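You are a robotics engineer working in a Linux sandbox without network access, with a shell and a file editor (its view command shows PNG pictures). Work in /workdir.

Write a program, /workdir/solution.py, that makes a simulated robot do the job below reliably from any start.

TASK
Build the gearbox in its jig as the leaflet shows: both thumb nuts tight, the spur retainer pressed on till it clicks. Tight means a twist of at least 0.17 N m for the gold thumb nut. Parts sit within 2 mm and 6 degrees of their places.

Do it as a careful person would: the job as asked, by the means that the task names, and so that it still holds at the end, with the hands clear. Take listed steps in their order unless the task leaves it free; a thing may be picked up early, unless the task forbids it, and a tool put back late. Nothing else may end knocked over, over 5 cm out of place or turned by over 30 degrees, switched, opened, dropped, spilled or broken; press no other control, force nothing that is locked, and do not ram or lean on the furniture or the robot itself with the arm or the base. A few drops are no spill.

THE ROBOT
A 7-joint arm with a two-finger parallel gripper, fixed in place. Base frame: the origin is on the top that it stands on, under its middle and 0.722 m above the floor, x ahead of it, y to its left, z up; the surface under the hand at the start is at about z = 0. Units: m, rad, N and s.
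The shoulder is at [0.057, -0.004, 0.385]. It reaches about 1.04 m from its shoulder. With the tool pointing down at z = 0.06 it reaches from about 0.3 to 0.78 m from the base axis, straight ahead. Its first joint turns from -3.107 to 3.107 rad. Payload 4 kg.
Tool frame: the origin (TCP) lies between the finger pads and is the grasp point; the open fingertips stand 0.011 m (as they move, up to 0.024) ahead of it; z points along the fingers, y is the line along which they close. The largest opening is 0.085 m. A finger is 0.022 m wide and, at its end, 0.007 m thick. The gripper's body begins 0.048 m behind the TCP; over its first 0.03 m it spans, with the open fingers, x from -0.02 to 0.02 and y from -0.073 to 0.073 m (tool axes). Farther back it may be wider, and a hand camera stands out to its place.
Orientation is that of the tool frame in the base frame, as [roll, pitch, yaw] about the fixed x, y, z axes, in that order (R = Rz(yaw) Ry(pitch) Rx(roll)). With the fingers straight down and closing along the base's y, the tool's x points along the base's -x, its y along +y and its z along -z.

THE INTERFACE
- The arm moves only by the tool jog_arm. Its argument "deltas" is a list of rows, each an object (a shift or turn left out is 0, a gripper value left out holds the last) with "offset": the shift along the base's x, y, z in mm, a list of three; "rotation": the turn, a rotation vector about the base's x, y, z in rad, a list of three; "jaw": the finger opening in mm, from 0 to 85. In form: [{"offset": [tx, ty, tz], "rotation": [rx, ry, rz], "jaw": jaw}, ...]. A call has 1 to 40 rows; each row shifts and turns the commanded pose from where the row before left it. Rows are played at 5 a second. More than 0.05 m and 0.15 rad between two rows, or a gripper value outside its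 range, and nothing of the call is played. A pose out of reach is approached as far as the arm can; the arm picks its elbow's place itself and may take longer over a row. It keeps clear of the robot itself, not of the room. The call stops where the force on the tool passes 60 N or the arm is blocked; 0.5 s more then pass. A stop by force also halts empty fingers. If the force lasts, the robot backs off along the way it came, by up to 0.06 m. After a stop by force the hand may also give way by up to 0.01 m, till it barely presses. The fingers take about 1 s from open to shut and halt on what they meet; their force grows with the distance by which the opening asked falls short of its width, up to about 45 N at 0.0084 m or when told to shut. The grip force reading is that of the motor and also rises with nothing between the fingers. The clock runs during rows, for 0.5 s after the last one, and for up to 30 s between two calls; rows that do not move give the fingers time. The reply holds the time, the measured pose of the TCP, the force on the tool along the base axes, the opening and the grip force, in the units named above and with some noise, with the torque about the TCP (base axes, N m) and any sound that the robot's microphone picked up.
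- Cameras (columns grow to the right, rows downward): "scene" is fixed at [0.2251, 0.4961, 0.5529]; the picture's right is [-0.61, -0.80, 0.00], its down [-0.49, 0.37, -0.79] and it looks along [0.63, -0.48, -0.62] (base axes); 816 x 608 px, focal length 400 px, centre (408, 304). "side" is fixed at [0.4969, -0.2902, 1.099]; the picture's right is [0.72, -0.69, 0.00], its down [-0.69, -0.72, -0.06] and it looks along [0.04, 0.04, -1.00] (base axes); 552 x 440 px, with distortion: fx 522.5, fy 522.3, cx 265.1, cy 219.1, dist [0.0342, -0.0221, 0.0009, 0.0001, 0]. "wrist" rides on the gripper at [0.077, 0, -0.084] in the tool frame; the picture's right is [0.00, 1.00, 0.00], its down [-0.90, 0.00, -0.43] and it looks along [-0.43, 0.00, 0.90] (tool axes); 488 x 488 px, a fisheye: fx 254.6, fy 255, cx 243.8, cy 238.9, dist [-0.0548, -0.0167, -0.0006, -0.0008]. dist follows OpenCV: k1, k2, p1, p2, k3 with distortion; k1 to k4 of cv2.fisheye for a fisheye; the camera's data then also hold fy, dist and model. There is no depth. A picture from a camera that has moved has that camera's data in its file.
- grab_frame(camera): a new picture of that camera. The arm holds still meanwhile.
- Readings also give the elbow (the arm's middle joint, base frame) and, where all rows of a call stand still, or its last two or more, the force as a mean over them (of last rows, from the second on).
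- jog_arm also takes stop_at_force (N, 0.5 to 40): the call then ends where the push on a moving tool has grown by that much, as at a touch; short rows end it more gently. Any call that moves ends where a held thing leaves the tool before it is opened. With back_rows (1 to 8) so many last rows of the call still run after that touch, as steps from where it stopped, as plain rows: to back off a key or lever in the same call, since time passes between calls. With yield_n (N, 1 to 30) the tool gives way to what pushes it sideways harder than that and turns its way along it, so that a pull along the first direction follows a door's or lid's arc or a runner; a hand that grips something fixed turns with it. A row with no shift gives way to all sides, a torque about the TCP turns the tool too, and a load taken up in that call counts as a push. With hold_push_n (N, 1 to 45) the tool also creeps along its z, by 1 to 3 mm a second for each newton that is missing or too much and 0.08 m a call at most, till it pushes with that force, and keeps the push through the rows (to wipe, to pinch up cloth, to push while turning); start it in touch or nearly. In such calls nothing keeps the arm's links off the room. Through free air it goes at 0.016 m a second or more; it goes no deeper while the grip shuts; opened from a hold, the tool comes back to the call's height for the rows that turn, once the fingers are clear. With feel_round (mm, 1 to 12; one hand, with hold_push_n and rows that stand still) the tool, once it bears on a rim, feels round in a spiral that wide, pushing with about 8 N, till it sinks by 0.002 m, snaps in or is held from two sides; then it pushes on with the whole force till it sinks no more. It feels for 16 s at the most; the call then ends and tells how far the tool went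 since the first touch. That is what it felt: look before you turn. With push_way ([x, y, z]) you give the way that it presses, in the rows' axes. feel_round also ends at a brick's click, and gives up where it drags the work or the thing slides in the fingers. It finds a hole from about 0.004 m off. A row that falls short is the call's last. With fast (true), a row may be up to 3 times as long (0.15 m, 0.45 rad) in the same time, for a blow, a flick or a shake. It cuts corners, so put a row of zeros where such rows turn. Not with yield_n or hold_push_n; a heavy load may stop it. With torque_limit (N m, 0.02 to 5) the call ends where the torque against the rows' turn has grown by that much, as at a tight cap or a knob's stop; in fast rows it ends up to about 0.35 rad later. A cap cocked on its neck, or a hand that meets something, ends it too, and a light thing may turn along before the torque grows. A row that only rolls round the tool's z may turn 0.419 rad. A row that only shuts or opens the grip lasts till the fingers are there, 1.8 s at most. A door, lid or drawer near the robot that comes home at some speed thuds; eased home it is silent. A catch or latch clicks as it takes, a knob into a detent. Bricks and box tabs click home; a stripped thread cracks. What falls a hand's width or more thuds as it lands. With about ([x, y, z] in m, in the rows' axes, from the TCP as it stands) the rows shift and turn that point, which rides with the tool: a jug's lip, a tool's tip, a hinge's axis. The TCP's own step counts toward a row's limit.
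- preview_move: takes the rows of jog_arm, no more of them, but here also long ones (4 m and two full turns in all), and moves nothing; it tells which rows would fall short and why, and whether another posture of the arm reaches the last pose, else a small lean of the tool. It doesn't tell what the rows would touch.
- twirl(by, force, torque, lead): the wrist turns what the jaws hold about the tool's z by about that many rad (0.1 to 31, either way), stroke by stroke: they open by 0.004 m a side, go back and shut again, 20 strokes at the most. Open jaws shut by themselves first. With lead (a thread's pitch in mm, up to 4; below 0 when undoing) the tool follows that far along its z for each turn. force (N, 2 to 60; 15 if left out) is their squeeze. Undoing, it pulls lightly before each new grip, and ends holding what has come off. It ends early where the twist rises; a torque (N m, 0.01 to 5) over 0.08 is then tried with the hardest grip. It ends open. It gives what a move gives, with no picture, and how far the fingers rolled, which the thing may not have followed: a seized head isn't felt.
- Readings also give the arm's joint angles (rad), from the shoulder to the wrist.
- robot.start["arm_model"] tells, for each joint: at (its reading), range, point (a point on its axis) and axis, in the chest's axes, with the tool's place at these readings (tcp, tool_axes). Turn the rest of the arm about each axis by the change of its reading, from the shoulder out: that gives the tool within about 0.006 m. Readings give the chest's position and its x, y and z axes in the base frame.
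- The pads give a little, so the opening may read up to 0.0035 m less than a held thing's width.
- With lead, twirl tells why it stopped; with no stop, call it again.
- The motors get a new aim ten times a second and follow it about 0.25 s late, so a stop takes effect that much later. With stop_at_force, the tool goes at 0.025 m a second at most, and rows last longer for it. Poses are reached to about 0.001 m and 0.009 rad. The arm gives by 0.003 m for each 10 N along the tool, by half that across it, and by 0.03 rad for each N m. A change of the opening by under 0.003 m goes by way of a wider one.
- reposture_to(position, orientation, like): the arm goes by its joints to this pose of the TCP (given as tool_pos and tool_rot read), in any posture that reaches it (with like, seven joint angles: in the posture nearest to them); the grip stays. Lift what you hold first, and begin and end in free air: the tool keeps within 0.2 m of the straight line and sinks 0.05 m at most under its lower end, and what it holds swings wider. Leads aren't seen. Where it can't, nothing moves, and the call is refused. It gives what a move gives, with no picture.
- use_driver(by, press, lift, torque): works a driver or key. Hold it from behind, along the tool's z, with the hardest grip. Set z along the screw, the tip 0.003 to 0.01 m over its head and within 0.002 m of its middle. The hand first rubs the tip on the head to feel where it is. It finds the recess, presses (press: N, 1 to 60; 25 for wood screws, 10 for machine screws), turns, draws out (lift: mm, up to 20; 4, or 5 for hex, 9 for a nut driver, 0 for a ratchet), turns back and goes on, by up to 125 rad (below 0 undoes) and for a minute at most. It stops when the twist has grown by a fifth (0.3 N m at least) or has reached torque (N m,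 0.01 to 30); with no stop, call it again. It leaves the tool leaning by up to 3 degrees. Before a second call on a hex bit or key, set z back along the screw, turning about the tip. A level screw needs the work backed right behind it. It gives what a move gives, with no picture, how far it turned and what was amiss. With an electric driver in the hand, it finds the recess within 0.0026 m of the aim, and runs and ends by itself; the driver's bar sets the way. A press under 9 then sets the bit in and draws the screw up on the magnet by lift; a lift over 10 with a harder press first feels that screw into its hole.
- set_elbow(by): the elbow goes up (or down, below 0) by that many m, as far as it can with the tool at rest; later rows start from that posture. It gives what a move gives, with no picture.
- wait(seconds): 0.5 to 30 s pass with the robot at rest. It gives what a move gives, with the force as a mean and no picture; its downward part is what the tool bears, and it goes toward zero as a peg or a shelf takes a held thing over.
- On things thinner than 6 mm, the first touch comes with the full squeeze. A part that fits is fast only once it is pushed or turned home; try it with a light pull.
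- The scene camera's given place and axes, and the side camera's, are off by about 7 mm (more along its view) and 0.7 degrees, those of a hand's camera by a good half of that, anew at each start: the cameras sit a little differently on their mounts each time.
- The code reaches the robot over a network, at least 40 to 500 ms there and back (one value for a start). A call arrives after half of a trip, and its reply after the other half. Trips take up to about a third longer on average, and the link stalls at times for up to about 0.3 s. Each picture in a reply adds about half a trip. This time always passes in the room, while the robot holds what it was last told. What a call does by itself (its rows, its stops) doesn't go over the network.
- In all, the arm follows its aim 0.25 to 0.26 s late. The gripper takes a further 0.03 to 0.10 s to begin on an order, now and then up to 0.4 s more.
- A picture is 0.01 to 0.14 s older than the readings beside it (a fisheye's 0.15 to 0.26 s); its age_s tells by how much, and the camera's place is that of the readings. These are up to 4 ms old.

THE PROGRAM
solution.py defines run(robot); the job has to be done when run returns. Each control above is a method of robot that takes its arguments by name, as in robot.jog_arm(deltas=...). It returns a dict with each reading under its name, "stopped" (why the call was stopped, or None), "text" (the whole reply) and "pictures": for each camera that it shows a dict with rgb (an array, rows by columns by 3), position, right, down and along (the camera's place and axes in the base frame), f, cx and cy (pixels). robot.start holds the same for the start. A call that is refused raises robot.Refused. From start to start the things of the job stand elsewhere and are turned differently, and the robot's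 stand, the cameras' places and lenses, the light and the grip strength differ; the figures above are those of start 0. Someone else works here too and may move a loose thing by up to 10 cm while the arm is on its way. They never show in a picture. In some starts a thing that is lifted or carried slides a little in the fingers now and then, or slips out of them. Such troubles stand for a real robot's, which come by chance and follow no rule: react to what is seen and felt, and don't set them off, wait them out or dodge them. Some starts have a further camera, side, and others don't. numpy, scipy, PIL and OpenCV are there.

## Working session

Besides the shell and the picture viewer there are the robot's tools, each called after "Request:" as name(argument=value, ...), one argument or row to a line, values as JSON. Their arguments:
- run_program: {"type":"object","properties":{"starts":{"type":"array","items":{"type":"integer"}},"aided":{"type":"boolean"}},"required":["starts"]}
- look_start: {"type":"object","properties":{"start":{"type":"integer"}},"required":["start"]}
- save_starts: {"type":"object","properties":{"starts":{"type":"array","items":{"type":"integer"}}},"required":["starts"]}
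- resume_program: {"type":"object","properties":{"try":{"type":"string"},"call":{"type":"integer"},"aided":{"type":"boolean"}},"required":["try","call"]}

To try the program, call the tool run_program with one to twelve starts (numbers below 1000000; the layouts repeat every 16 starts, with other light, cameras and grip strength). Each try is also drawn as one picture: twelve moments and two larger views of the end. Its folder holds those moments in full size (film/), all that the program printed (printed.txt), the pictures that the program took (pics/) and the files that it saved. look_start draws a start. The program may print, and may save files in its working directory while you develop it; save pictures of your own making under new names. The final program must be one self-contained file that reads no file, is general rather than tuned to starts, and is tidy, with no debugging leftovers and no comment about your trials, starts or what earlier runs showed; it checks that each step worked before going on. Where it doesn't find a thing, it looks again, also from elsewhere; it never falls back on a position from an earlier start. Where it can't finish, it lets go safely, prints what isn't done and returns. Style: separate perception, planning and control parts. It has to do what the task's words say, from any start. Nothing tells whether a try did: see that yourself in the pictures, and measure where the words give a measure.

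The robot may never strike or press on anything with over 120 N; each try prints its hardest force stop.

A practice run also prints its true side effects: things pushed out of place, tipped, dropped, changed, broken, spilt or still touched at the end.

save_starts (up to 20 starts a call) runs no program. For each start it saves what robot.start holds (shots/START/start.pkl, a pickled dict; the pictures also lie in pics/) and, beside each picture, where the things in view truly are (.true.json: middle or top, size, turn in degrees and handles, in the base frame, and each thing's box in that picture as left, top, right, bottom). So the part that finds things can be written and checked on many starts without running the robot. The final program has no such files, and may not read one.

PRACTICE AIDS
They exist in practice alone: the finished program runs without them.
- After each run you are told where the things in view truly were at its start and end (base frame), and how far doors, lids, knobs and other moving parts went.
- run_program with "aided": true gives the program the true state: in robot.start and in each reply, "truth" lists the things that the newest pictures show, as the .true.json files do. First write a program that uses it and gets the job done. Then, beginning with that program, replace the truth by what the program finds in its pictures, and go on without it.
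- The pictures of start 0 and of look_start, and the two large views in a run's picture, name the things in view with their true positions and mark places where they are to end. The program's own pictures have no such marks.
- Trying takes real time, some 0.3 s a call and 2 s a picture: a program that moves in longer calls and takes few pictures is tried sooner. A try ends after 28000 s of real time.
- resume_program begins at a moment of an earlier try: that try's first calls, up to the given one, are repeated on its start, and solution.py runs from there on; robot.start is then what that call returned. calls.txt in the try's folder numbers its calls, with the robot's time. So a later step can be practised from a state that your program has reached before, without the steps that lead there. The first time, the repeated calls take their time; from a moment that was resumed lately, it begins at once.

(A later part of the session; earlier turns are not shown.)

```bash
cd /workdir; cat src/p_arm.py src/r_scout.py
```

```text
# ======================================================================================
# Control: the arm
# ======================================================================================


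class Trouble(Exception):
    """A step did not work out."""
    cost = 1.0      # in patience


class Unreachable(Trouble):
    """The arm can't get to a pose."""
    cost = 0.3


class Lost(Trouble):
    """A part is nowhere to be seen."""
    cost = 4.0


class Dropped(Trouble):
    """The part is no longer between the fingers."""


class Arm:
    """Moves the robot and keeps its latest readings."""

    def __init__(self, robot):
        self.robot = robot
        self.linkage = Linkage(robot.start)
        self.camera = Camera(robot.start["pictures"]["wrist"])
        self.read(robot.start)
        self.aim = self.came_from = self.tool
        self.held_width = 0.0
        self.heard_click = False
        self.shunned = []       # poses that did not work out

    def read(self, reply):
        self.reply = reply
        self.tool = Pose(np.array(reply["tool_pos"]) * 1000, Rotation.from_euler("xyz", reply["tool_rot"]).as_matrix())
        self.joints = np.array(reply["joint angles"])
        self.force = np.array(reply.get("mean force", reply["force"]))
        self.opening = reply["opening"] * 1000

    def call(self, control, aim=None, **arguments):
        """Runs a control of the robot that is meant to leave the commanded pose at `aim`."""
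        self.came_from = self.tool
        try:
            self.read(getattr(self.robot, control)(**arguments))
        except self.robot.Refused as refusal:
            raise Unreachable(f"{control} was refused: {refusal}") from None
        self.heard_click |= any(sound in self.reply["text"] for sound in ("click", "snap"))
        cut_short = self.reply["stopped"] or "out of reach" in self.reply["text"]
        self.aim = self.tool if aim is None or cut_short else aim
        if self.held_width and ("left the tool" in self.reply["text"] or self.opening < self.held_width / 2):
            self.held_width = 0.0
            raise Dropped("it slipped out of the fingers")

    def line(self, goal, step=20.0, rest=0, **options):
        """A straight move in rows of `step`, with `rest` still rows at its end."""
        shift, turn = goal.p - self.aim.p, rotvec(goal.R @ self.aim.R.T)
        count = int(np.clip(np.ceil(max(norm(shift) / step, norm(turn) / 0.1)), 1, 40 - rest))
        rows = [{"offset": (shift / count).tolist(), "rotation": (turn / count).tolist()}] * count
        self.call("jog_arm", goal, deltas=rows + [{}] * rest, **options)

    def shift(self, offset, **options):
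        self.line(self.aim.shifted(offset), **options)

    def steer(self, goal, **options):
        """A straight move that makes up for the joints' present lag."""
        self.line(Pose(goal.p + self.aim.p - self.tool.p, goal.R @ self.tool.R.T @ self.aim.R), **options)

    def creep(self, goal, tolerance=0.45):
        """Closes in on a pose in shrinking steps; False if something is touched on the way."""
        start = self.tool.p - goal.p
        for gap in [gap for gap in (8, 3, 1) if gap < norm(start)] + [0] * 7:
            self.steer(goal.shifted(gap * unit(start)), step=5, rest=1, stop_at_force=6)
            if self.reply["stopped"]:
                return False
            if self.tool.is_near(goal, tolerance, tolerance / 50):
                break
            tolerance += 0.12 * (gap == 0)      # the joints stick and slip, so a further step may do worse
        return True

    def touch(self, goal, force=3.0):
        """Goes slowly toward a pose until something is met."""
        self.steer(goal, step=1.2, stop_at_force=force)

    def press(self, force, seconds=2.0, **options):
        self.call("jog_arm", deltas=[{}] * round(5 * seconds), hold_push_n=force, push_way=[0, 0, -1], **options)

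    def jaw(self, opening):
        self.held_width = 0.0
        if abs(opening - self.opening) > 1.5:
            self.call("jog_arm", self.aim, deltas=[{"jaw": float(np.clip(opening, 0, OPEN))}, {}])

    def grasp(self, hold):
        """Shuts the fingers; True if they meet something of the hold's width."""
        self.jaw(0)
        if (4 if hold.loose else hold.width - 4) < self.opening < hold.width + 2.5:
            self.held_width = min(self.opening, 8) if hold.loose else hold.width
        return bool(self.held_width)

    def swing(self, goal):
        """A move by the joints that ends with the elbow up."""
        try:
            self.call("reposture_to", goal, position=(goal.p / 1000).tolist(), like=posture(goal).tolist(),
                      orientation=Rotation.from_matrix(goal.R).as_euler("xyz").tolist())
        except Unreachable:
            self.shunned.append(goal)
            raise
        if not self.tool.is_near(goal, 15, 0.1):
            self.shunned.append(goal)
            self.line(self.tool.shifted(40 * UP))
            raise Unreachable("the arm was held up on its way")

    def travel(self, goal, space, load=()):
        """Goes to a pose by a route that keeps the hand and its load clear."""
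        boxes = np.array([*hand_boxes(self.opening), *load])
        route = posture(goal) is not None and plan_route(self.linkage, space, self.joints, self.tool, goal, boxes)
        if not route:
            self.shunned.append(goal)
            raise Unreachable("there is no clear way for the arm")
        for pose in route:
            self.swing(pose)

    def look(self):
        self.call("wait", self.aim, seconds=0.5)
        rgb = self.robot.grab_frame(camera="wrist")["pictures"]["wrist"]["rgb"]
        return View(self.camera, np.ascontiguousarray(rgb), self.tool, self.opening)


# ======================================================================================
# Control: looking round
# ======================================================================================

SEARCH_ORDER = (COVER, SPUR, SLIPPER, BLUE_BEARING, RED_BEARING, RETAINER, NUT, DIFF, SHAFT, CASE, IDLER, PIN)
HIGH_SURVEY = ((0, 110), (270, 110), (270, -130), (0, -130), (-270, -130), (-270, 110))     # in the jig's frame
LOW_SURVEY = [(x * side, y) for y, side in ((140, 1), (-30, -1), (-200, 1)) for x in (-330, -110, 110, 330)]
WIDE_SURVEY = ((500, 60), (300, -300), (-100, -300), (-500, -300), (-800, -300), (-800, 60), (-500, 60))


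class Scout:
    """Takes the hand camera to where it can see, and keeps the bench up to date."""

    def __init__(self, arm, bench):
        self.arm, self.bench = arm, bench
        self.floor = CEILING - 10       # the hand stays over what isn't mapped yet
        self.overview = []
        self.pairs, self.surveyed = [], []      # stereo pictures, and the places that they look at
        self.gearbox_views = []         # taken since the gearbox was last touched

    def space(self, without=None):
        wall = [self.bench.jig(BACK_WALL)] if self.bench.jig else []
        return Space(joined([self.bench.cloud(without), *wall]), self.floor, self.arm.shunned)

    def view_from(self, pose):
        """The picture from a tool pose in a list, which is empty if the arm can't go there."""
        try:
            self.arm.travel(pose, self.space())
        except Unreachable:
            return []
        return [self.arm.look()]

    def view(self, target, distance, side=0.0, slant=0.0, taken=()):
        for _ in range(5):
            pose = plan_view(self.space(), target, distance, self.arm.joints[6], side, slant, taken)
            if pose is None:
                break
            if views := self.view_from(pose):
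                return views
        return []

    def map_bench(self):
        """Finds the jig, the tall things and the parts, and calibrates the camera."""
        bench = self.bench
        self.arm.line(Pose(at_height(self.arm.aim.p, 335), self.arm.aim.R), step=30)
        bench.jig = self.find_jig()
        self.map_heights([bench.jig([x, y, -JIG_HEIGHT]) for x, y in HIGH_SURVEY])
        self.floor = 50.0
        bench.first_views = self.overview = [first for first, _ in self.pairs] + self.calibrate()
        bench.obstacles = find_obstacles(self.pairs)
        self.take_stock()
        self.floor = 0.0

    def find_jig(self):
        share, _, jig = spot_jig(self.arm.look())
        ahead = bearing_of(self.arm.tool.p - SHOULDER)
        bearings = sorted(np.radians([-80, -48, -16, 16, 48, 80]), key=lambda bearing: abs(bearing - ahead))
        for lean, bearing in itertools.product((0.2, 0.6), bearings):
            if share > 0.7:
                break
            place = at_height(SHOULDER + rot(bearing * UP) @ X * 400, 335)
            for view in self.view_from(Pose(place, attitude(bearing, lean))):
                share, jig = max((share, jig), spot_jig(view)[::2], key=lambda found: found[0])
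        if share < 0.45:
            raise Trouble("the jig was not found")
        return jig

    def map_heights(self, places):
        """Finds the tall things round some places from pairs of pictures."""
        for place in places:
            for first in self.view(place, 410):
                aside = first.tool.R[:, 1]
                self.arm.shift(aside * np.copysign(40, aside @ (first.tool.p - SHOULDER)))
                self.pairs.append((first, self.arm.look()))
        self.surveyed += places
        self.bench.obstacles = find_obstacles(self.pairs)

    def calibrate(self):
        """Fits the camera's mount to pictures of the jig's outline from several sides, and gives those pictures."""
        jig, traces = self.bench.jig, []
        for skew in (0.0, 0.7):
            for turn, height, side in ((-1.6, 180, 60), (-1.6, 85, 0), (0, 85, -30), (0, 180, -60),
                                       (1.6, 85, 30), (1.6, 180, 0)):
                axes = attitude(bearing_of(jig.p - SHOULDER) + turn + skew)
                pose = Pose(jig.p + height * UP + axes @ [-55, side, 0], axes)
                if self.space().room(pose, hand_boxes(OPEN)) > 12:
                    for view in self.view_from(pose):
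                        share, pixels, _ = spot_jig(view, jig)
                        traces += [(view, pixels)] * bool(share > 0.4)
            if len(traces) >= 5:
                mount, jig, misfit = calibrate(self.arm.camera, traces, jig)
                if misfit < 0.3:
                    self.arm.camera.remount(mount)
                    self.bench.jig = self.bench.gearbox = jig
                    return [view for view, _ in traces]
        raise Trouble("the camera could not be calibrated on the jig")

    def take_stock(self):
        bench, doubtful = self.bench, []
        mosaic = Mosaic(self.overview, bench.obstacles, bench.jig.p, 540)
        bench.fixtures = joined([bench.jig(JIG_CLOUD), find_rack(mosaic, self.overview, bench.jig)])
        for part in sorted(bench.parts, key=lambda part: SEARCH_ORDER.index(part.kind)):
            for sighting in bench.sightings(part, mosaic, self.overview)[:1]:
                part.pose, part.score = sighting.pose, sighting.score
            if part.score < LIKELY or part.pose.tilt > 0.05 or part.kind.colour not in HUES:
                doubtful.append(part)
        for part in doubtful:
            self.search(part, thorough=False)
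        things = joined([bench.fixtures, at_height(ROBOT_STAND / 3, 0), *(part.cloud for part in bench.others())])
        bench.bare_table = joined([find_bare_table(mosaic, things), [at_height(p.middle, 0) for p in bench.others()]])

    def inspect(self, part, guess):
        """Looks at a place from two or three sides; True if the part is there, which then has its pose."""
        target, distance = guess.middle, 130 + 0.8 * part.kind.radius
        inward = bearing_of(SHOULDER - target)
        if distances(target, self.surveyed) > 220:
            self.map_heights([target, target + 80 * rot(inward * UP) @ X])
        part.pose = guess.pose
        views = self.view(target, distance)
        for side in (inward + 0.9, inward - 1.2):
            views += self.view(target, distance, side, 0.6, views)
            if len(views) < 2:
                continue
            fit = self.bench.best_fit(part, guess, views, 10)
            if fit.score > FAINT and norm((fit.middle - target)[:2]) > 8:
                fit = self.bench.best_fit(part, fit, views, 10)
            fit.score = min(fit.score, prominence(fit, views) + 0.11)
            if fit.score > CERTAIN or fit.score < 0.15:
                break
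        if len(views) < 2 or fit.score < LIKELY:
            part.pose, part.score = None, 0.0
            return False
        part.pose, part.score = fit.pose, fit.score
        return True

    def sweeps(self, near, thorough):
        """Ever more pictures of the table: sets of views with the middle and half the size of what they cover."""
        jig = self.bench.jig
        if near is not None and thorough:
            views = self.view(near, 280) + self.view(near, 260, bearing_of(SHOULDER - near) + 1.2, 0.5)
            yield views or self.overview, near, 240
        yield self.overview, jig.p, 540
        for distance, slant in ((250, 0.0), (300, 0.45))[:1 + thorough]:
            self.renew_overview([jig([x, y, -JIG_HEIGHT]) for x, y in LOW_SURVEY], distance, slant)
            yield self.overview, jig.p, 540
        if thorough:
            views = [view for x, y in WIDE_SURVEY for view in self.view(jig([x, y, -JIG_HEIGHT]), 410)]
            yield views or self.overview, jig.p, 950

    def renew_overview(self, places, distance, slant):
        side = self.bench.jig.yaw - 1.5
        self.overview = [view for place in places for view in self.view(place, distance, side, slant)] or self.overview

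    def search(self, part, thorough=True):
        """Looks for a part where it was last, then round there, then all over the table; True if found."""
        tried, doubtful = [] if part.pose is None else [part.middle], [Part(part.kind)]
        if tried and part.misses < 3 and self.inspect(part, Part(part.kind, part.pose)):
            return True
        part.pose, part.misses = None, 0
        for count, (views, middle, half) in enumerate(self.sweeps(tried[0] if tried else None, thorough)):
            sightings = self.bench.sightings(part, Mosaic(views, self.bench.obstacles, middle, half), views)
            untried = (fit for fit in sightings if all(norm(fit.middle - place) > 8 for place in tried))
            for guess in itertools.islice(untried, 3):
                tried.append(guess.middle)
                if self.inspect(part, guess) and (part.kind.colour in HUES or part.score > CERTAIN):
                    return True
                doubtful.append(Part(part.kind, part.pose, part.score))
                part.pose = None
            if count >= 2 and best_of(doubtful).score:
                break
        part.pose, part.score = best_of(doubtful).pose, best_of(doubtful).score
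        return part.pose is not None

    def refit(self, part, views, reach, least=LIKELY):
        """Measures a part anew near its place; False, and no change, if it isn't seen there."""
        fit = fit_anew(part, views, reach, self.bench.neighbours(part, part.middle))
        if fit.score > least and part.pose.tilt < 0.05:
            part.pose = fit.pose
        return fit.score > least

    def confirm(self, part):
        """Measures a part and its loose neighbours from where the hand is."""
        views = [self.arm.look()]
        for other in self.bench.neighbours(part, part.middle):
            if other not in self.bench.built and other.kind.colour in HUES:
                self.refit(other, views, 4)
        return self.refit(part, views, 6, 0.24)

    def view_gearbox(self, count):
        """Measures the gearbox, which is to have so many parts in it, from the side and from above."""
        target = self.bench.gearbox([0, 0, STEPS[count - 1].z])
        if norm(self.arm.tool.p - target) < 160:
            views = [self.arm.look()]
        else:
            views = self.view(target, 160, bearing_of(SHOULDER - target) + 0.9, 0.5)
        views += self.view(target, 150, taken=views)
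        if not (views and self.bench.fit_gearbox(count, views)):
            raise Trouble("the gearbox does not look as it should")
        self.gearbox_views = views

    def measure_place(self, step):
        """Where exactly a step's part belongs, provided that the earlier steps still hold."""
        bench, count = self.bench, STEPS.index(step)
        if count and not self.gearbox_views and not bench.is_buried():
            self.view_gearbox(count)
            bench.review_built(self.gearbox_views)
            if len(bench.built) < count:
                raise Trouble(f"the {STEPS[len(bench.built)].kind.name} has come out of its place")
        return bench.fit_place(step, self.gearbox_views)

    def check_seated(self, part):
        """Looks whether the part that was just put in has stayed there."""
        part.score, part.disturbed, count = 0.0, True, len(self.bench.built)
        self.view_gearbox(count + 1)
        if not (self.refit(part, self.gearbox_views, 2, FAINT)
                and self.bench.fit_on_station(part, part.pose, count, self.gearbox_views).score):
            raise Trouble("it is not seen in its place")
        part.score = CERTAIN
```

```bash
cd /workdir; cat src/t_fitter.py src/x_job.py; cat dev/hook.py dev/stress.py dev/rd.py tmp/ed.py
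```

```text
# ======================================================================================
# Control: handling the parts
# ======================================================================================

NUT_PITCH = 1.0
# Squeeze and torque for each round of strokes; less torque once the pads are found to slip.
NUT_ROUNDS = [(20, 0.25)] * 2 + [(45, 0.25)] + [(45, 0.21)] * 2 + [(45, 0.19)] * 2
LIGHT_PUSH, RETAINER_PUSH = 9.0, 30.0


class Fitter:
    """Fetches the parts and builds them in."""

    def __init__(self, arm, bench, scout):
        self.arm, self.bench, self.scout = arm, bench, scout
        self.part = self.grip = None    # what is in the hand

    @property
    def held_pose(self):
        return self.arm.tool @ self.grip.pose.inverse()

    def build(self):
        """Does the steps of the leaflet, trying again where something goes wrong."""
        patience = dict.fromkeys(STEPS, 12.0)
        while len(self.bench.built) < len(STEPS):
            step = STEPS[len(self.bench.built)]
            if patience[step] <= 0:
                raise Trouble(f"the {step.kind.name} could not be built in")
            patience[step] -= self.attempt(step)

    def attempt(self, step):
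        """One go at a step; gives how much patience it has cost."""
        part = self.choose(step.kind)
        try:
            if part.score < LIKELY and not self.scout.search(part):
                part.disturbed = True
                raise Lost("it was not found")
            if self.advance(part, step):
                self.bench.built.append(part)
                self.arm.shunned.clear()
                self.arm.heard_click = False
            return 0.5
        except Trouble as trouble:
            print(f"{step.kind.name}: {trouble}")
            part.setbacks += 1
            self.empty_hand()
            return trouble.cost

    def choose(self, kind):
        """The handiest loose part of a kind."""
        def bother(part):
            if part.pose is None:
                return 3000
            hemmed_in = distances(part.cloud, self.bench.cloud(part)).min() < 5
            return norm(part.middle - self.bench.jig.p) + 1000 * (hemmed_in + part.setbacks // 2)

        return min((part for part in self.bench.parts if part.kind is kind and part not in self.bench.built),
                   key=lambda part: (not part.disturbed, bother(part)))

    def advance(self, part, step):
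        """Works on a part; True if it is then built in, False if it has only been made handier."""
        place, over = self.scout.measure_place(step), np.inf
        if not is_in_place(part, place, step.proud):
            transfer = self.fetch(part, place)
            if not transfer.building:
                self.set_down([transfer.goal])
                return False
            over = self.seat(step, transfer.goal)
            self.scout.check_seated(part)
        home = Pose(at_height(part.pose.p, place.p[2]), place.R)
        if step.kind is NUT:
            self.tighten(part, home)
        if step.proud or over > SEATED:
            self.press_home(part, home)
        return True

    def fetch(self, wanted, place):
        """Picks up a part, or one that is in its way; gives the plan for it."""
        arm, scout = self.arm, self.scout
        for _ in range(4):
            transfer = plan_move(self.bench, scout.space, wanted, place, arm.tool)
            if transfer is None:
                break
            part, hold, hand = transfer.part, transfer.grip.hold, transfer.source @ transfer.grip.pose
            part.pose = transfer.source
            arm.jaw(hold.opening)
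            arm.travel(hand.shifted(-STANDOFF * hand.axis), scout.space())
            if not scout.confirm(part):
                part.score = 0.0
                scout.search(part)
                raise Trouble(f"the {part.kind.name} is not where it was seen")
            hand = part.pose @ transfer.grip.pose
            if grip_penalty(scout.space(part), hand, hold, -hand.axis) < np.inf:
                self.take(part, hold, hand)
                return transfer
        arm.shunned.clear()
        wanted.score, wanted.misses = 0.0, wanted.misses + 1
        raise Trouble("there is no room to take hold of it")

    def take(self, part, hold, hand):
        arm, standoff = self.arm, self.arm.aim
        reached = arm.creep(hand) or arm.tool.is_near(hand, 1.5, 0.05)
        if not (reached and arm.grasp(hold)):
            part.score, part.disturbed, part.misses = 0.0, True, part.misses + 1
            arm.shunned += [] if reached else [hand]
            arm.jaw(hold.opening)
            arm.line(standoff)
            raise Trouble("the fingers did not get hold of it" if reached else "the hand met something on the way")
        self.part, self.grip = part, closed_grip(hold, part.pose.inverse() @ arm.tool)
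        part.handled, part.misses = True, 0
        space, boxes = self.scout.space(part), np.array([*hand_boxes(hold.width), *load_boxes(part.kind, self.grip)])
        ways = [way for way in (UP, -hand.axis) if posture(hand.shifted(STANDOFF * way)) is not None]
        way = max(ways, key=lambda way: min(space.gaps(hand.shifted(STANDOFF * way), boxes).min(), 10))
        arm.shift(STANDOFF * way, step=12)
        if self.bench.level_at(part.middle) and space.gaps(arm.aim, boxes).min() < 1:     # still on a shaft
            arm.shift(STANDOFF * UP, step=12)

    def carry(self, goal, height):
        """Brings the held part to a height over a pose; False if a long part has swung far in the fingers."""
        arm, part, grip = self.arm, self.part, self.grip
        arm.travel((goal @ grip.pose).shifted(height * UP), self.scout.space(part), load_boxes(part.kind, grip))
        if part.kind.is_round:
            return True
        fit = fit_held(Part(part.kind, self.held_pose), arm.look(), arm.tool(grip.pinch))
        swing = fit.pose.angle_to(self.held_pose)
        if swing < 0.15:
            self.grip = Grip(grip.hold, fit.pose.inverse() @ arm.tool)
        return swing < 0.15

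    def let_go(self):
        arm = self.arm
        self.part.pose, hold = self.held_pose, self.grip.hold
        self.part = self.grip = None
        arm.jaw(hold.opening - 2)
        arm.shift(STANDOFF * UP, step=12)

    def set_down(self, goals):
        """Leaves the held part on the table in one of the poses."""
        arm, part = self.arm, self.part
        goal = plan_handhold(self.scout.space(part), goals, self.grip, arm.tool, False)[1] or goals[0]
        self.carry(goal, 35)
        arm.touch((goal @ self.grip.pose).shifted(-8 * UP))
        self.let_go()
        part.pose, part.score, part.disturbed = Pose(at_height(part.pose.p, goal.p[2]), goal.R), 0.0, False

    def put_aside(self):
        self.set_down(next(resting_places(self.bench, self.scout.space(self.part), self.part)) or [self.part.pose])

    def empty_hand(self):
        """After a trouble, sets down what is still held or notes where it fell."""
        for _ in range(4):
            if self.part is None or not self.arm.held_width:
                break
            try:
                self.put_aside()
            except Trouble as trouble:
                print(f"{self.part.kind.name}: {trouble}")
        if self.part is not None:
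            part, came_from = self.part, self.arm.came_from.p - self.arm.tool.p
            if self.arm.held_width:
                self.arm.touch(Pose(at_height(self.arm.tool.p, 0), self.arm.tool.R))
            self.let_go()
            part.pose = level_pose(*(part.pose.p + came_from / 2)[:2], 0, part.pose.yaw)
            part.score, part.disturbed, self.scout.gearbox_views = 0.0, True, []

    def seat(self, step, goal):
        """Puts the held part into its place and lets go; gives how far over its place it was felt to stop."""
        arm, part = self.arm, self.part
        entry = goal.shifted(step.entry * UP)
        if not self.carry(entry, 20):
            raise Trouble("it has swung in the fingers")
        hover, hand, self.scout.gearbox_views = arm.aim, goal @ self.grip.pose, []
        arm.creep(hand.shifted((step.entry + 5) * UP), 0.35)
        self.sink(hand, step.proud)
        *aside, over = arm.tool.p - hand.p
        missed_thread = step.kind is NUT and over < SEATED
        missed_boss = step.kind is PIN and norm(aside) > 3
        if missed_thread or missed_boss or over > step.guided:
            arm.line(Pose(at_height(arm.aim.p, hover.p[2]), arm.aim.R), step=5)
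            if missed_thread:
                self.put_aside()
                part.pose, part.score = part.pose @ overturned(NUT), CERTAIN
            raise Trouble("it is upside down" if missed_thread else "it did not go into its place")
        self.let_go()
        part.pose = goal.shifted(at_height(np.array(aside) / 2, step.proud * (over > SEATED)))
        return over

    def sink(self, hand, proud):
        """Lowers the held part, feeling for the way in where it catches more than `proud` of its place."""
        arm = self.arm
        arm.touch(hand.shifted(-3 * UP))
        for _ in range(3):
            caught_at = arm.tool.p[2]
            if caught_at - hand.p[2] < proud + SEATED:
                break
            arm.press(LIGHT_PUSH, feel_round=3)
            arm.shift(3 * UP)
            arm.touch(Pose(at_height(arm.tool.p, hand.p[2] - 3), arm.tool.R), 5)
            if arm.tool.p[2] > caught_at - 1.5:
                break

    def stand_over(self, part, home, grip, opening):
        """Brings the empty hand over a part; gives the tool pose of that grip once the part is home."""
        arm = self.arm
        pose = plan_handhold(self.scout.space(part), spins(home), grip, arm.tool, True)[1]
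        if pose is None:
            raise Unreachable("there is no room for the hand over it")
        hand, self.scout.gearbox_views = pose @ grip.pose, []
        arm.jaw(opening)
        if not arm.tool.is_near(hand.shifted(STANDOFF * UP), 15, 0.3):
            arm.travel(hand.shifted(STANDOFF * UP), self.scout.space())
        return hand

    def tighten(self, nut, home):
        """Spins a nut down its stud until it takes the full torque."""
        arm, grip = self.arm, min(grips(NUT), key=lambda option: option[0])[1]
        opening, nut.score = grip.hold.opening, 0.0
        hand = self.stand_over(nut, home, grip, opening)
        for squeeze, torque in NUT_ROUNDS:
            upright = rot(np.cross(arm.tool.axis, -UP)) @ arm.tool.R     # keeps the roll that the strokes left
            if not arm.creep(Pose(hand.p + 3 * UP, upright), 0.8):
                break
            arm.call("twirl", by=20, force=squeeze, torque=torque, lead=NUT_PITCH)
            if "stopped" in arm.reply["text"]:
                break
        outcome = arm.reply["text"]
        arm.jaw(opening)
        arm.shift(STANDOFF * UP, step=12)
        if "rose to the torque" not in outcome:
            raise Trouble("it did not come tight")

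    def press_home(self, part, home):
        """Presses on a part with the fingertips and feels whether it stands at its right height."""
        arm, (top, grip) = self.arm, pressing_grip(part.kind, home, self.bench.cloud(part))
        hand = self.stand_over(part, top, grip, grip.hold.width)
        arm.creep(hand.shifted(10 * UP), 1.0)
        arm.touch(hand.shifted(-4 * UP))
        arm.press(RETAINER_PUSH if part.kind is RETAINER else LIGHT_PUSH)
        if arm.tool.p[2] - hand.p[2] > SEATED:
            arm.press(2 * LIGHT_PUSH, feel_round=2)
        over = arm.tool.p[2] - hand.p[2]
        arm.shift(STANDOFF * UP, step=12)
        part.pose, part.score = home.shifted(over * UP), CERTAIN * (over > -SEATED - 1)
        if over > SEATED or not part.score:
            raise Trouble("it does not stand at its right height")
        if part.kind is RETAINER and not arm.heard_click:
            raise Trouble("it did not click")


# ======================================================================================
# The job
# ======================================================================================


def run(robot):
    arm, bench = Arm(robot), Bench(step.kind for step in STEPS)
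    scout = Scout(arm, bench)
    fitter = Fitter(arm, bench, scout)
    try:
        scout.map_bench()
        fitter.build()
        print("The gearbox is built.")
    except Trouble as trouble:
        missing = ", ".join(step.kind.name for step in STEPS[len(bench.built):])
        print(f"Stopped because {trouble}. Not built in: {missing}.")
    with suppress(Trouble):
        arm.shift(60 * UP)


# ---- dev hook ----
import pickle, time, sys, traceback, functools
np.set_printoptions(precision=1,suppress=True,linewidth=200)
cv2.setNumThreads(1)
class D: f=None; arm=None; truth=[]; n=0; bench=None; pk=None; fitter=None; last=None
def L(*a):
    if D.f is None: D.f=open('log.txt','w')
    print('%6.1f'%(D.arm.reply['t'] if D.arm else 0),*a,file=D.f,flush=True)
def PK(o):
    if D.pk is None: D.pk=open('shots.pkl','wb')
    pickle.dump(o,D.pk); D.pk.flush()
def err(part):
    if part.pose is None: return 'none'
    c=part.pose(part.kind.height/2*UP); T=[t for t in D.truth or [] if t['name']==part.kind.name and 'centre' in t]
    s='%s s%.2f at %s tilt %.0f'%(part.kind.name,part.score,c,np.degrees(part.pose.tilt))
    if not T: return s
    t=min(T,key=lambda t:norm(np.array(t['centre'])*1000-c))
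    return s+' ERR %s ttilt %s'%(c-np.array(t['centre'])*1000,t['tilt'])+('' if part.kind.is_round else ' dyaw %.1f'%np.degrees(wrap(part.pose.yaw-np.radians(t['yaw']))))
def state():
    b=D.bench; f=D.fitter
    return dict(parts=[(p.kind.name,None if p.pose is None else (p.pose.p,p.pose.R),p.score,p.disturbed) for p in b.parts],built=[b.parts.index(p) for p in b.built],
        held=None if f.part is None else (b.parts.index(f.part),0 if f.grip.hold.loose else f.part.kind.holds.index(f.grip.hold),f.grip.pose.p,f.grip.pose.R))
def around(cls,name,after=None,before=None):
    g=globals(); old=g[name] if cls is None else getattr(cls,name)
    def new(*a,**k):
        if before: before(*a,**k)
        r=old(*a,**k)
        if after: after(r,*a,**k)
        return r
    if cls is None: g[name]=new
    else: setattr(cls,name,new)
STD=('stops so far','t:','tool_','force:','torque:','opening','grip_f','joint','elbow','chest','mean force')
class Spy:
    def __init__(s,r): s._r=r; s.start=r.start; s.Refused=r.Refused; s.calls=0
    def __getattr__(s,n):
        def f(**k):
            s.calls+=1
            try: r=getattr(s._r,n)(**k)
            except s._r.Refused as e: L('  REFUSED',n,k.get('position'),str(e)[:150]); raise
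            if n=='grab_frame': D.truth=r.get('truth')
            else:
                x=[l for l in r['text'].split('\n') if l and not l.startswith(STD) and 'changed by as much' not in l]
                if x: L('  >>',n,' / '.join(x).replace('; the commanded pose is now the measured one','')[:260],'F',r['force'],*(['q7 %.2f->%.2f'%(D.arm.joints[6],r['joint angles'][6]),'moved',np.array(r['tool_pos'])*1000-D.arm.tool.p,r['stopped']] if n=='twirl' else []))
                watch(n,r)
                if r['t']>LIMIT and not D.over: D.over=True; raise TimeoutError
            return r
        return f
LIMIT=2600; D.over=False; D.rel=None
def watch(n,r):
    f=D.fitter
    if f is None or f.part is None or not r.get('truth'): D.rel=None; return
    tool=Pose(np.array(r["tool_pos"])*1000,Rotation.from_euler("xyz",r["tool_rot"]).as_matrix())
    T=[t for t in r['truth'] if t['name']==f.part.kind.name and 'centre' in t]
    if not T: return
    t=min(T,key=lambda t:norm(np.array(t['centre'])*1000-tool.p)); rel=tool.local(np.array(t['centre'])*1000)
    if D.rel is None: D.rel=f.grip.pose.local(f.part.kind.height/2*UP)
    if norm(rel-D.rel)>1.6: L('  SLID',n,'t %.1f'%r['t'],rel-D.rel,'tilt',t['tilt'],'open %.1f'%(r['opening']*1000)); D.rel=rel
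def _look(v,arm):
    tag='<'.join(f.name for f in traceback.extract_stack()[::-1] if f.name not in('new','_look','view_from','view','<listcomp>'))[:40]
    PK(dict(n=D.n,png=cv2.imencode('.png',v.rgb)[1],tag=tag,p=v.tool.p,R=v.tool.R,opening=v.opening,truth=D.truth,t=arm.reply['t'],state=state(),call=arm.robot.calls)); v.n=D.n; D.n+=1
around(Arm,'look',_look)
def _init(r,f,arm,bench,scout): D.arm,D.bench,D.fitter=arm,bench,f; PK(dict(pic=arm.robot.start['pictures']['wrist'],start={k:v for k,v in arm.robot.start.items() if k!='pictures'}))
around(Fitter,'__init__',_init)
def _map(r,s):
    b=s.bench; m=s.arm.camera.mount; PK(dict(mount=(m.p,m.R),jig=(b.jig.p,b.jig.R),ob=b.obstacles,fx=b.fixtures,bare=b.bare_table)); L('mapped jig',b.jig.p,np.degrees(b.jig.yaw).round(1),'bare',len(b.bare_table),'cpu %.0f'%time.process_time())
around(Scout,'map_bench',_map); around(Scout,'take_stock',None,lambda s:_map(0,s))
around(Scout,'inspect',lambda r,s,p,g:L(' inspect #%d'%(D.n-1),p.kind.name,r,'guess',g.middle,'%.2f'%g.score,'|',err(D.last) if D.last else ''))
around(Bench,'best_fit',lambda r,*a:setattr(D,'last',r))
around(None,'fit_anew',lambda r,*a:setattr(D,'lvl',r))
around(Scout,'refit',lambda r,s,p,v,reach,*a:L('  refit #%d'%(D.n-1),sys._getframe(2).f_code.co_name,r,err(D.lvl)) if reach!=4 else 0)
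around(None,'fit_level',lambda r,*a:setattr(D,'fl',r))
around(Bench,'fit_gearbox',lambda r,b,n,v:L('  gearbox #%d'%(D.n-1),r,len(v),'s%.2f'%D.fl.score,'play',b.jig.local(D.fl.pose.p)[:2],err(Part(CASE,D.fl.pose)).split('tilt 0',1)[-1]))
around(None,'showing_through',lambda r,p,*a:r<p.score-.15 or L('  through %.2f'%r,err(p)))
around(Bench,'fit_place',lambda r,b,s,v:norm(r.p-b.place_of(s).p)<.6 or L('  place shift',r.p-b.place_of(s).p))
around(None,'fit_held',lambda r,p,v,*a:L('  held #%d'%v.n,'swing %.0f'%np.degrees(r.pose.angle_to(p.pose)),'s%.2f'%r.score,err(r).split('ERR')[-1]))
D.step=None
around(Fitter,'attempt',None,lambda f,s:D.step is s or setattr(D,'step',s) or L('=====',STEPS.index(s),s.kind.name,'call',f.arm.robot.calls,'cpu %.0f'%time.process_time()))
around(None,'plan_move',lambda r,b,s,p,*a:r and L(' plan','' if r.part is p else 'OTHER '+r.part.kind.name,'direct',r.building,'w',r.grip.hold.width,'lean %.0f'%np.degrees(r.grip.lean),'tip %.1f'%lowest(r.grip.pose,hand_boxes(r.grip.hold.width))[0],'q',posture(r.source@r.grip.pose)))
around(Arm,'creep',lambda r,a,g,*x:r and norm(a.tool.p-g.p)<1 or L('  creep',r,a.tool.p-g.p,'F',a.force))
around(Arm,'touch',lambda r,a,g,*x:L('  touch',a.tool.p-g.p,'F',a.force))
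around(Arm,'press',lambda r,a,f,*x,**k:L('  press',f,k,a.tool.p,'F',a.force,'open %.1f'%a.opening))
around(Arm,'grasp',lambda r,a,w:L('  grasp',r,w.width,w.loose,'%.1f'%a.opening,a.reply['grip_force'],'F',a.force))
_print=print
def print(*a,**k):
    _print(*a,**k)
    if 'file' not in k: L('!!',*a)
_run=run
def run(robot):
    try: _run(Spy(robot))
    except TimeoutError: L('!! LIMIT')
    except Exception: L(traceback.format_exc()); raise
    finally: L('end cpu %.0f'%time.process_time())


# ---- stress harness: lets parts fall on the way, to practise the recovery ----
_carry=Fitter.carry; D.dropped=set(); D.rng=None; PDROP=0.3
def carry(self,goal,height):
    arm=self.arm; k=len(self.bench.built)
    if D.rng is None: D.rng=np.random.default_rng(int(arm.robot.start['pictures']['wrist']['rgb'].astype(np.int64).sum()))
    if height==20 and k not in D.dropped:
        D.dropped.add(k)
        if D.rng.random()<{PIN:.6,COVER:.5,SHAFT:.3,DIFF:.3,CASE:.2}.get(self.part.kind,.12):
            if D.rng.random()<.4:
                _carry(self,goal,height); arm.held_width=0.0; o=D.rng.normal(size=3)*[2,2,0]; arm.shift(o)
                arm.call('jog_arm',None,deltas=[{'jaw':float(min(arm.opening+12,85))},{}]); L('!! FORCED DROP',self.part.kind.name,'hover',o); raise Dropped('forced')
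            end=(goal@self.grip.pose).shifted(height*UP); frac=D.rng.uniform(.15,1.0); way=(end.p-arm.aim.p)*frac; way[2]=max(end.p[2]-arm.aim.p[2],0)
            boxes=np.array([*hand_boxes(arm.opening+12),*load_boxes(self.part.kind,self.grip)]); sp=self.scout.space(self.part)
            P=[arm.aim.shifted(at_height(way*f,way[2])) for f in np.linspace(0,1,12)]
            if all(posture(p) is not None and sp.room(p,boxes)>6 for p in P):
                arm.shift(way[2]*UP); n=max(int(norm(way[:2])/22),3); rows=[{'offset':(at_height(way,0)/n).tolist()} for i in range(n)]
                rows[-1]['jaw']=float(min(arm.opening+12,85)); arm.held_width=0.0
                arm.call('jog_arm',None,deltas=rows); L('!! FORCED DROP',self.part.kind.name,'at',self.bench.jig.local(self.held_pose.p))
                raise Dropped('forced')
    return _carry(self,goal,height)
Fitter.carry=carry
import sys; sys.path.insert(0,'/workdir/dev')
from data import *
def read(path):
    f=open(path+'/shots.pkl','rb'); R=[]
    while True:
        try: R.append(pickle.load(f))
        except Exception: break
    cam=Camera(R[0]['pic']); M=[r for r in R if 'mount' in r]; info=M[-1] if M else {}; info['start']=R[0]['start']
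    if M: cam.remount(Pose(*info['mount']))
    V=[]
    for r in R:
        if 'png' in r:
            v=View(cam,cv2.imdecode(r['png'],1),Pose(r['p'],r['R']),r['opening']); v.rec=r; v.tag=r['tag']; v.n=r['n']; V.append(v)
    return info,V
def bench_at(info,v):
    s=v.rec['state']; B=Bench(()); B.jig=Pose(*info['jig']); B.obstacles,B.fixtures,B.bare_table=info['ob'],info['fx'],info['bare']
    B.parts=[Part(KINDS[n],p and Pose(*p),sc,d) for n,p,sc,d in s['parts']]; B.built=[B.parts[i] for i in s['built']]
    held=None
    if s['held']:
        i,h,p,R=s['held']; held=(B.parts[i],Grip(B.parts[i].kind.holds[h],Pose(p,R)))
    return B,held
def truth_of(v,part):
    c=part.pose(part.kind.height/2*UP); T=[t for t in v.rec['truth'] or [] if t['name']==part.kind.name]
    return min(T,key=lambda t:norm(np.array(t['centre'])*1000-c)) if T else None
import sys
def sub(f,a,b,n=1):
    s=open('/workdir/'+f).read(); assert s.count(a)==n,(f,a[:60],s.count(a)); open('/workdir/'+f,'w').write(s.replace(a,b))
def cut(f,a,b,new):
    s=open('/workdir/'+f).read(); assert s.count(a)==1,(f,a,s.count(a)); i=s.index(a); j=s.index(b,i) if b else len(s)
    open('/workdir/'+f,'w').write(s[:i]+new+s[j:])
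```

```bash
cd /workdir; grep -v through runs/023_start89/log.txt | awk '/idler pin call/{f=1} f' | cut -c1-210 | head -70
```

```text
 334.5 ===== 3 idler pin call 184 cpu 96
 334.5  plan  direct True w 8 lean 10 tip 9.5 q [ 0.8  0.9  0.   2.3 -0.5  0.1  0.2]
 344.7   refit #41 confirm True idler pin s0.56 at [220.4 180.9  10.7] tilt 0 ERR [-0.6 -0.1 -0.3] ttilt 0
 353.0   grasp True 8 False 7.9 31.9 F [-0.2  0.1  0. ]
 355.4   SLID jog_arm t 357.7 [-9.4  4.8 29.3] tilt 0 open 20.3
 357.7 !! FORCED DROP idler pin at [ 3.  -8.7 36.5]
 357.7 !! idler pin: forced
 385.4  inspect #43 idler pin False guess [253.7 218.6  11. ] 0.00 | idler pin s-0.28 at [269.2 230.8   8.6] tilt 26 ERR [ -6.8 -14.2 -23.4] ttilt 0
 441.5  inspect #48 idler pin True guess [251.2 352.4  23. ] 0.16 | idler pin s0.36 at [255.1 364.8  22.7] tilt 0 ERR [-20.9 119.8  -9.3] ttilt 0
 467.7  inspect #51 idler pin True guess [257.1 149.3  23. ] 0.15 | idler pin s0.30 at [253.9 155.2  22.7] tilt 0 ERR [-22.1 -89.8  -9.3] ttilt 0
 480.6  inspect #53 idler pin False guess [276.  245.4  23. ] 0.11 | idler pin s-0.27 at [276.5 231.7   3.8] tilt 90 ERR [  0.5 -13.3 -28.2] ttilt 0
 616.7   REFUSED reposture_to [-0.07674431506955923, 0.5732048074785658, 0.31993316411882416] it found no way there; nothing moved
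 650.6  inspect #72 idler pin False guess [-107.5  702.2   11. ] 0.23 | idler pin s0.16 at [-109.4  724.8    3.8] tilt 90 ERR [-385.4  479.8  -28.2] ttilt 0
 699.4  inspect #75 idler pin False guess [271.4 191.8  26.2] 0.10 | idler pin s-0.27 at [292.6 220.8  19.4] tilt 91 ERR [ 16.6 -24.2 -12.6] ttilt 0
 707.6   gearbox #77 True 2 s0.55 play [ 0.1 -0.8]  ERR [ 0.3  1.  -0.5] ttilt 0 dyaw -0.0
 707.6  plan  direct True w 8 lean 0 tip 9.5 q [ 1.1  0.9  0.   2.  -0.   0.3  1.4]
 714.6   refit #78 confirm True idler pin s0.47 at [248.  370.1  22.7] tilt 0 ERR [-28.  125.1  -9.3] ttilt 0
 724.4   grasp False 8 False 0.0 26.4 F [ 0.1  0.2 -0.1]
 727.2 !! idler pin: the fingers did not get hold of it
 757.6  inspect #81 idler pin True guess [248.  370.1  23. ] 0.00 | idler pin s0.29 at [261.8 367.1  15.8] tilt 90 ERR [-14.2 122.1 -16.2] ttilt 0
 757.6  plan  direct False w 8 lean 55 tip 1.5 q [ 0.9  1.3  0.   1.1 -0.2  1.4 -0.8]
 780.1   refit #82 confirm True idler pin s0.44 at [270.6 374.   15.8] tilt 90 ERR [ -5.4 129.  -16.2] ttilt 0
 789.0   grasp False 8 False 0.1 25.1 F [-0.  -0.  -0.1]
 791.8 !! idler pin: the fingers did not get hold of it
 821.6  inspect #85 idler pin True guess [262.1 367.2  15.8] 0.00 | idler pin s0.28 at [249.8 366.6  18.6] tilt 26 ERR [-26.2 121.6 -13.4] ttilt 0
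 821.6  plan  direct False w 8 lean 0 tip 9.5 q [1.4 1.  0.  2.  1.  0.5 0.2]
 832.4   refit #86 confirm True idler pin s0.40 at [242.7 373.3  18.6] tilt 26 ERR [-33.3 128.3 -13.4] ttilt 0
 842.4   grasp False 8 False 0.0 25.1 F [ 0.2  0.1 -0.1]
 845.2 !! idler pin: the fingers did not get hold of it
 915.1  inspect #91 idler pin False guess [330.8 155.6  15.8] 0.15 | idler pin s0.27 at [331.1 145.4  15.8] tilt 90 ERR [ 55.1 -99.6 -16.2] ttilt 0
 940.4  inspect #94 idler pin True guess [258.7 165.2  23. ] 0.10 | idler pin s0.28 at [254.  155.3  22.7] tilt 0 ERR [-22.  -89.7  -9.3] ttilt 0
1000.3  inspect #97 idler pin False guess [-107.5  702.2   11. ] 0.23 | idler pin s0.19 at [-108.9  715.     3.8] tilt 90 ERR [-384.9  470.   -28.2] ttilt 0
1048.7  inspect #100 idler pin True guess [271.4 191.8  26.2] 0.10 | idler pin s0.31 at [280.5 203.5  23.8] tilt 90 ERR [  4.5 -41.5  -8.2] ttilt 0
1178.4  inspect #115 idler pin True guess [403.2 -39.2  11. ] 0.13 | idler pin s0.37 at [410.9 -37.1   3.8] tilt 90 ERR [ 134.9 -282.1  -28.2] ttilt 0
1212.3  inspect #118 idler pin True guess [437.6 -41.6  11. ] 0.13 | idler pin s0.35 at [450.  -36.7  10.7] tilt 0 ERR [ 174.  -281.7  -21.3] ttilt 0
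1222.4   REFUSED reposture_to [-0.15646990824241963, 0.37972474082643026, 0.31273316411882407] it found no way there; nothing moved
1222.4   REFUSED reposture_to [-0.14643877103772124, 0.3543923879974436, 0.3127331641188241] it found no way there; nothing moved
1222.4   REFUSED reposture_to [-0.12223585815887501, 0.357193889819125, 0.32980000000000004] it found no way there; nothing moved
1222.4   REFUSED reposture_to [-0.13691032175459794, 0.39425236901217786, 0.3298] it found no way there; nothing moved
1222.4   REFUSED reposture_to [-0.16814801961193027, 0.4190087216211172, 0.32980000000000004] it found no way there; nothing moved
1222.4   REFUSED reposture_to [-0.120447072647717, 0.35478551974891753, 0.32980000000000004] it found no way there; nothing moved
1222.4   REFUSED reposture_to [-0.16838485205111034, 0.30749088626762505, 0.315829588778518] it found no way there; nothing moved
1222.4   REFUSED reposture_to [-0.13012235734081565, 0.33242443143941436, 0.3127331641188241] it found no way there; nothing moved
1222.4   REFUSED reposture_to [-0.17774590687608607, 0.29567905732546795, 0.31582958877851797] it found no way there; nothing moved
1222.4   REFUSED reposture_to [-0.1543720262953839, 0.3130397027842015, 0.315829588778518] it found no way there; nothing moved
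1244.2  inspect #120 idler pin False guess [-198.7  348.3    3.8] 0.10 | idler pin s-0.05 at [-200.7  354.    10.7] tilt 0 ERR [-476.7  109.   -21.3] ttilt 0
1244.2  plan  direct False w 21.0 lean 90 tip 21.6 q [-0.1  0.9  0.   2.2 -0.   0.1  1.7]
1275.2   refit #121 confirm True idler pin s0.32 at [411.3 -37.1   3.8] tilt 90 ERR [ 135.3 -282.1  -28.2] ttilt 0
1281.0   creep False [ 0.5 -0.1  2.1] F [-0.8 -0.7  0.7]
1282.3 !! idler pin: the hand met something on the way
1313.3  inspect #124 idler pin True guess [411.2 -37.1   3.8] 0.00 | idler pin s0.34 at [409.8 -37.2   3.8] tilt 90 ERR [ 133.8 -282.2  -28.2] ttilt 0
1313.3  plan  direct False w 21.0 lean 90 tip -7.1 q [-0.1  0.9  0.   2.2 -0.   0.1 -1.5]
1344.0   refit #125 confirm True idler pin s0.45 at [409.1 -37.5   3.8] tilt 90 ERR [ 133.1 -282.5  -28.2] ttilt 0
1350.6   creep False [ 0.1 -0.6  2.2] F [-0.7 -0.6  0.6]
1351.9 !! idler pin: the hand met something on the way
1373.5  inspect #128 idler pin True guess [410.1 -37.2   3.8] 0.00 | idler pin s0.33 at [409.2 -37.2   3.8] tilt 90 ERR [ 133.2 -282.2  -28.2] ttilt 0
1373.5  plan  direct False w 22.0 lean 90 tip 20.6 q [-0.1  0.9  0.   2.2 -0.   0.1  1.9]
1393.1   refit #129 confirm True idler pin s0.36 at [409.2 -37.    3.8] tilt 90 ERR [ 133.2 -282.   -28.2] ttilt 0
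1401.6   creep False [ 0.3 -0.1  2.2] F [-0.6  0.5  1.1]
1402.9 !! idler pin: the hand met something on the way
1445.0  inspect #133 idler pin False guess [275.  183.7  24. ] 0.26 | idler pin s-0.19 at [290.  181.   15.8] tilt 90 ERR [ 14.  -64.  -16.2] ttilt 0
1452.6  inspect #135 idler pin False guess [282.7 172.6  26.2] 0.15 | idler pin s-0.17 at [294.2 180.2   8.4] tilt 31 ERR [ 18.2 -64.8 -23.6] ttilt 0
1463.0  inspect #137 idler pin False guess [263.6 307.2  23. ] 0.14 | idler pin s-0.25 at [284.9 307.2  15.8] tilt 90 ERR [  8.9  62.2 -16.2] ttilt 0
1514.8  inspect #140 idler pin True guess [403.2 -39.2  11. ] 0.13 | idler pin s0.29 at [409.6 -37.2   3.8] tilt 90 ERR [ 133.6 -282.2  -28.2] ttilt 0
1529.2  inspect #142 idler pin True guess [437.6 -41.6  11. ] 0.13 | idler pin s0.41 at [450.5 -31.5   3.8] tilt 90 ERR [ 174.5 -276.5  -28.2] ttilt 0
1529.2  plan  direct False w 8 lean 50 tip 1.5 q [-0.6  1.1  0.   1.8 -0.8  0.8 -0.3]
1540.7   refit #143 confirm True idler pin s0.46 at [451.1 -31.8   3.8] tilt 90 ERR [ 175.1 -276.8  -28.2] ttilt 0
1546.9   creep False [ 0.2 -1.8  2.8] F [0.1 0.3 0.5]
1548.2 !! idler pin: the hand met something on the way
1569.7  inspect #146 idler pin True guess [450.5 -31.8   3.8] 0.00 | idler pin s0.33 at [450.3 -31.2   3.8] tilt 90 ERR [ 174.3 -276.2  -28.2] ttilt 0
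```

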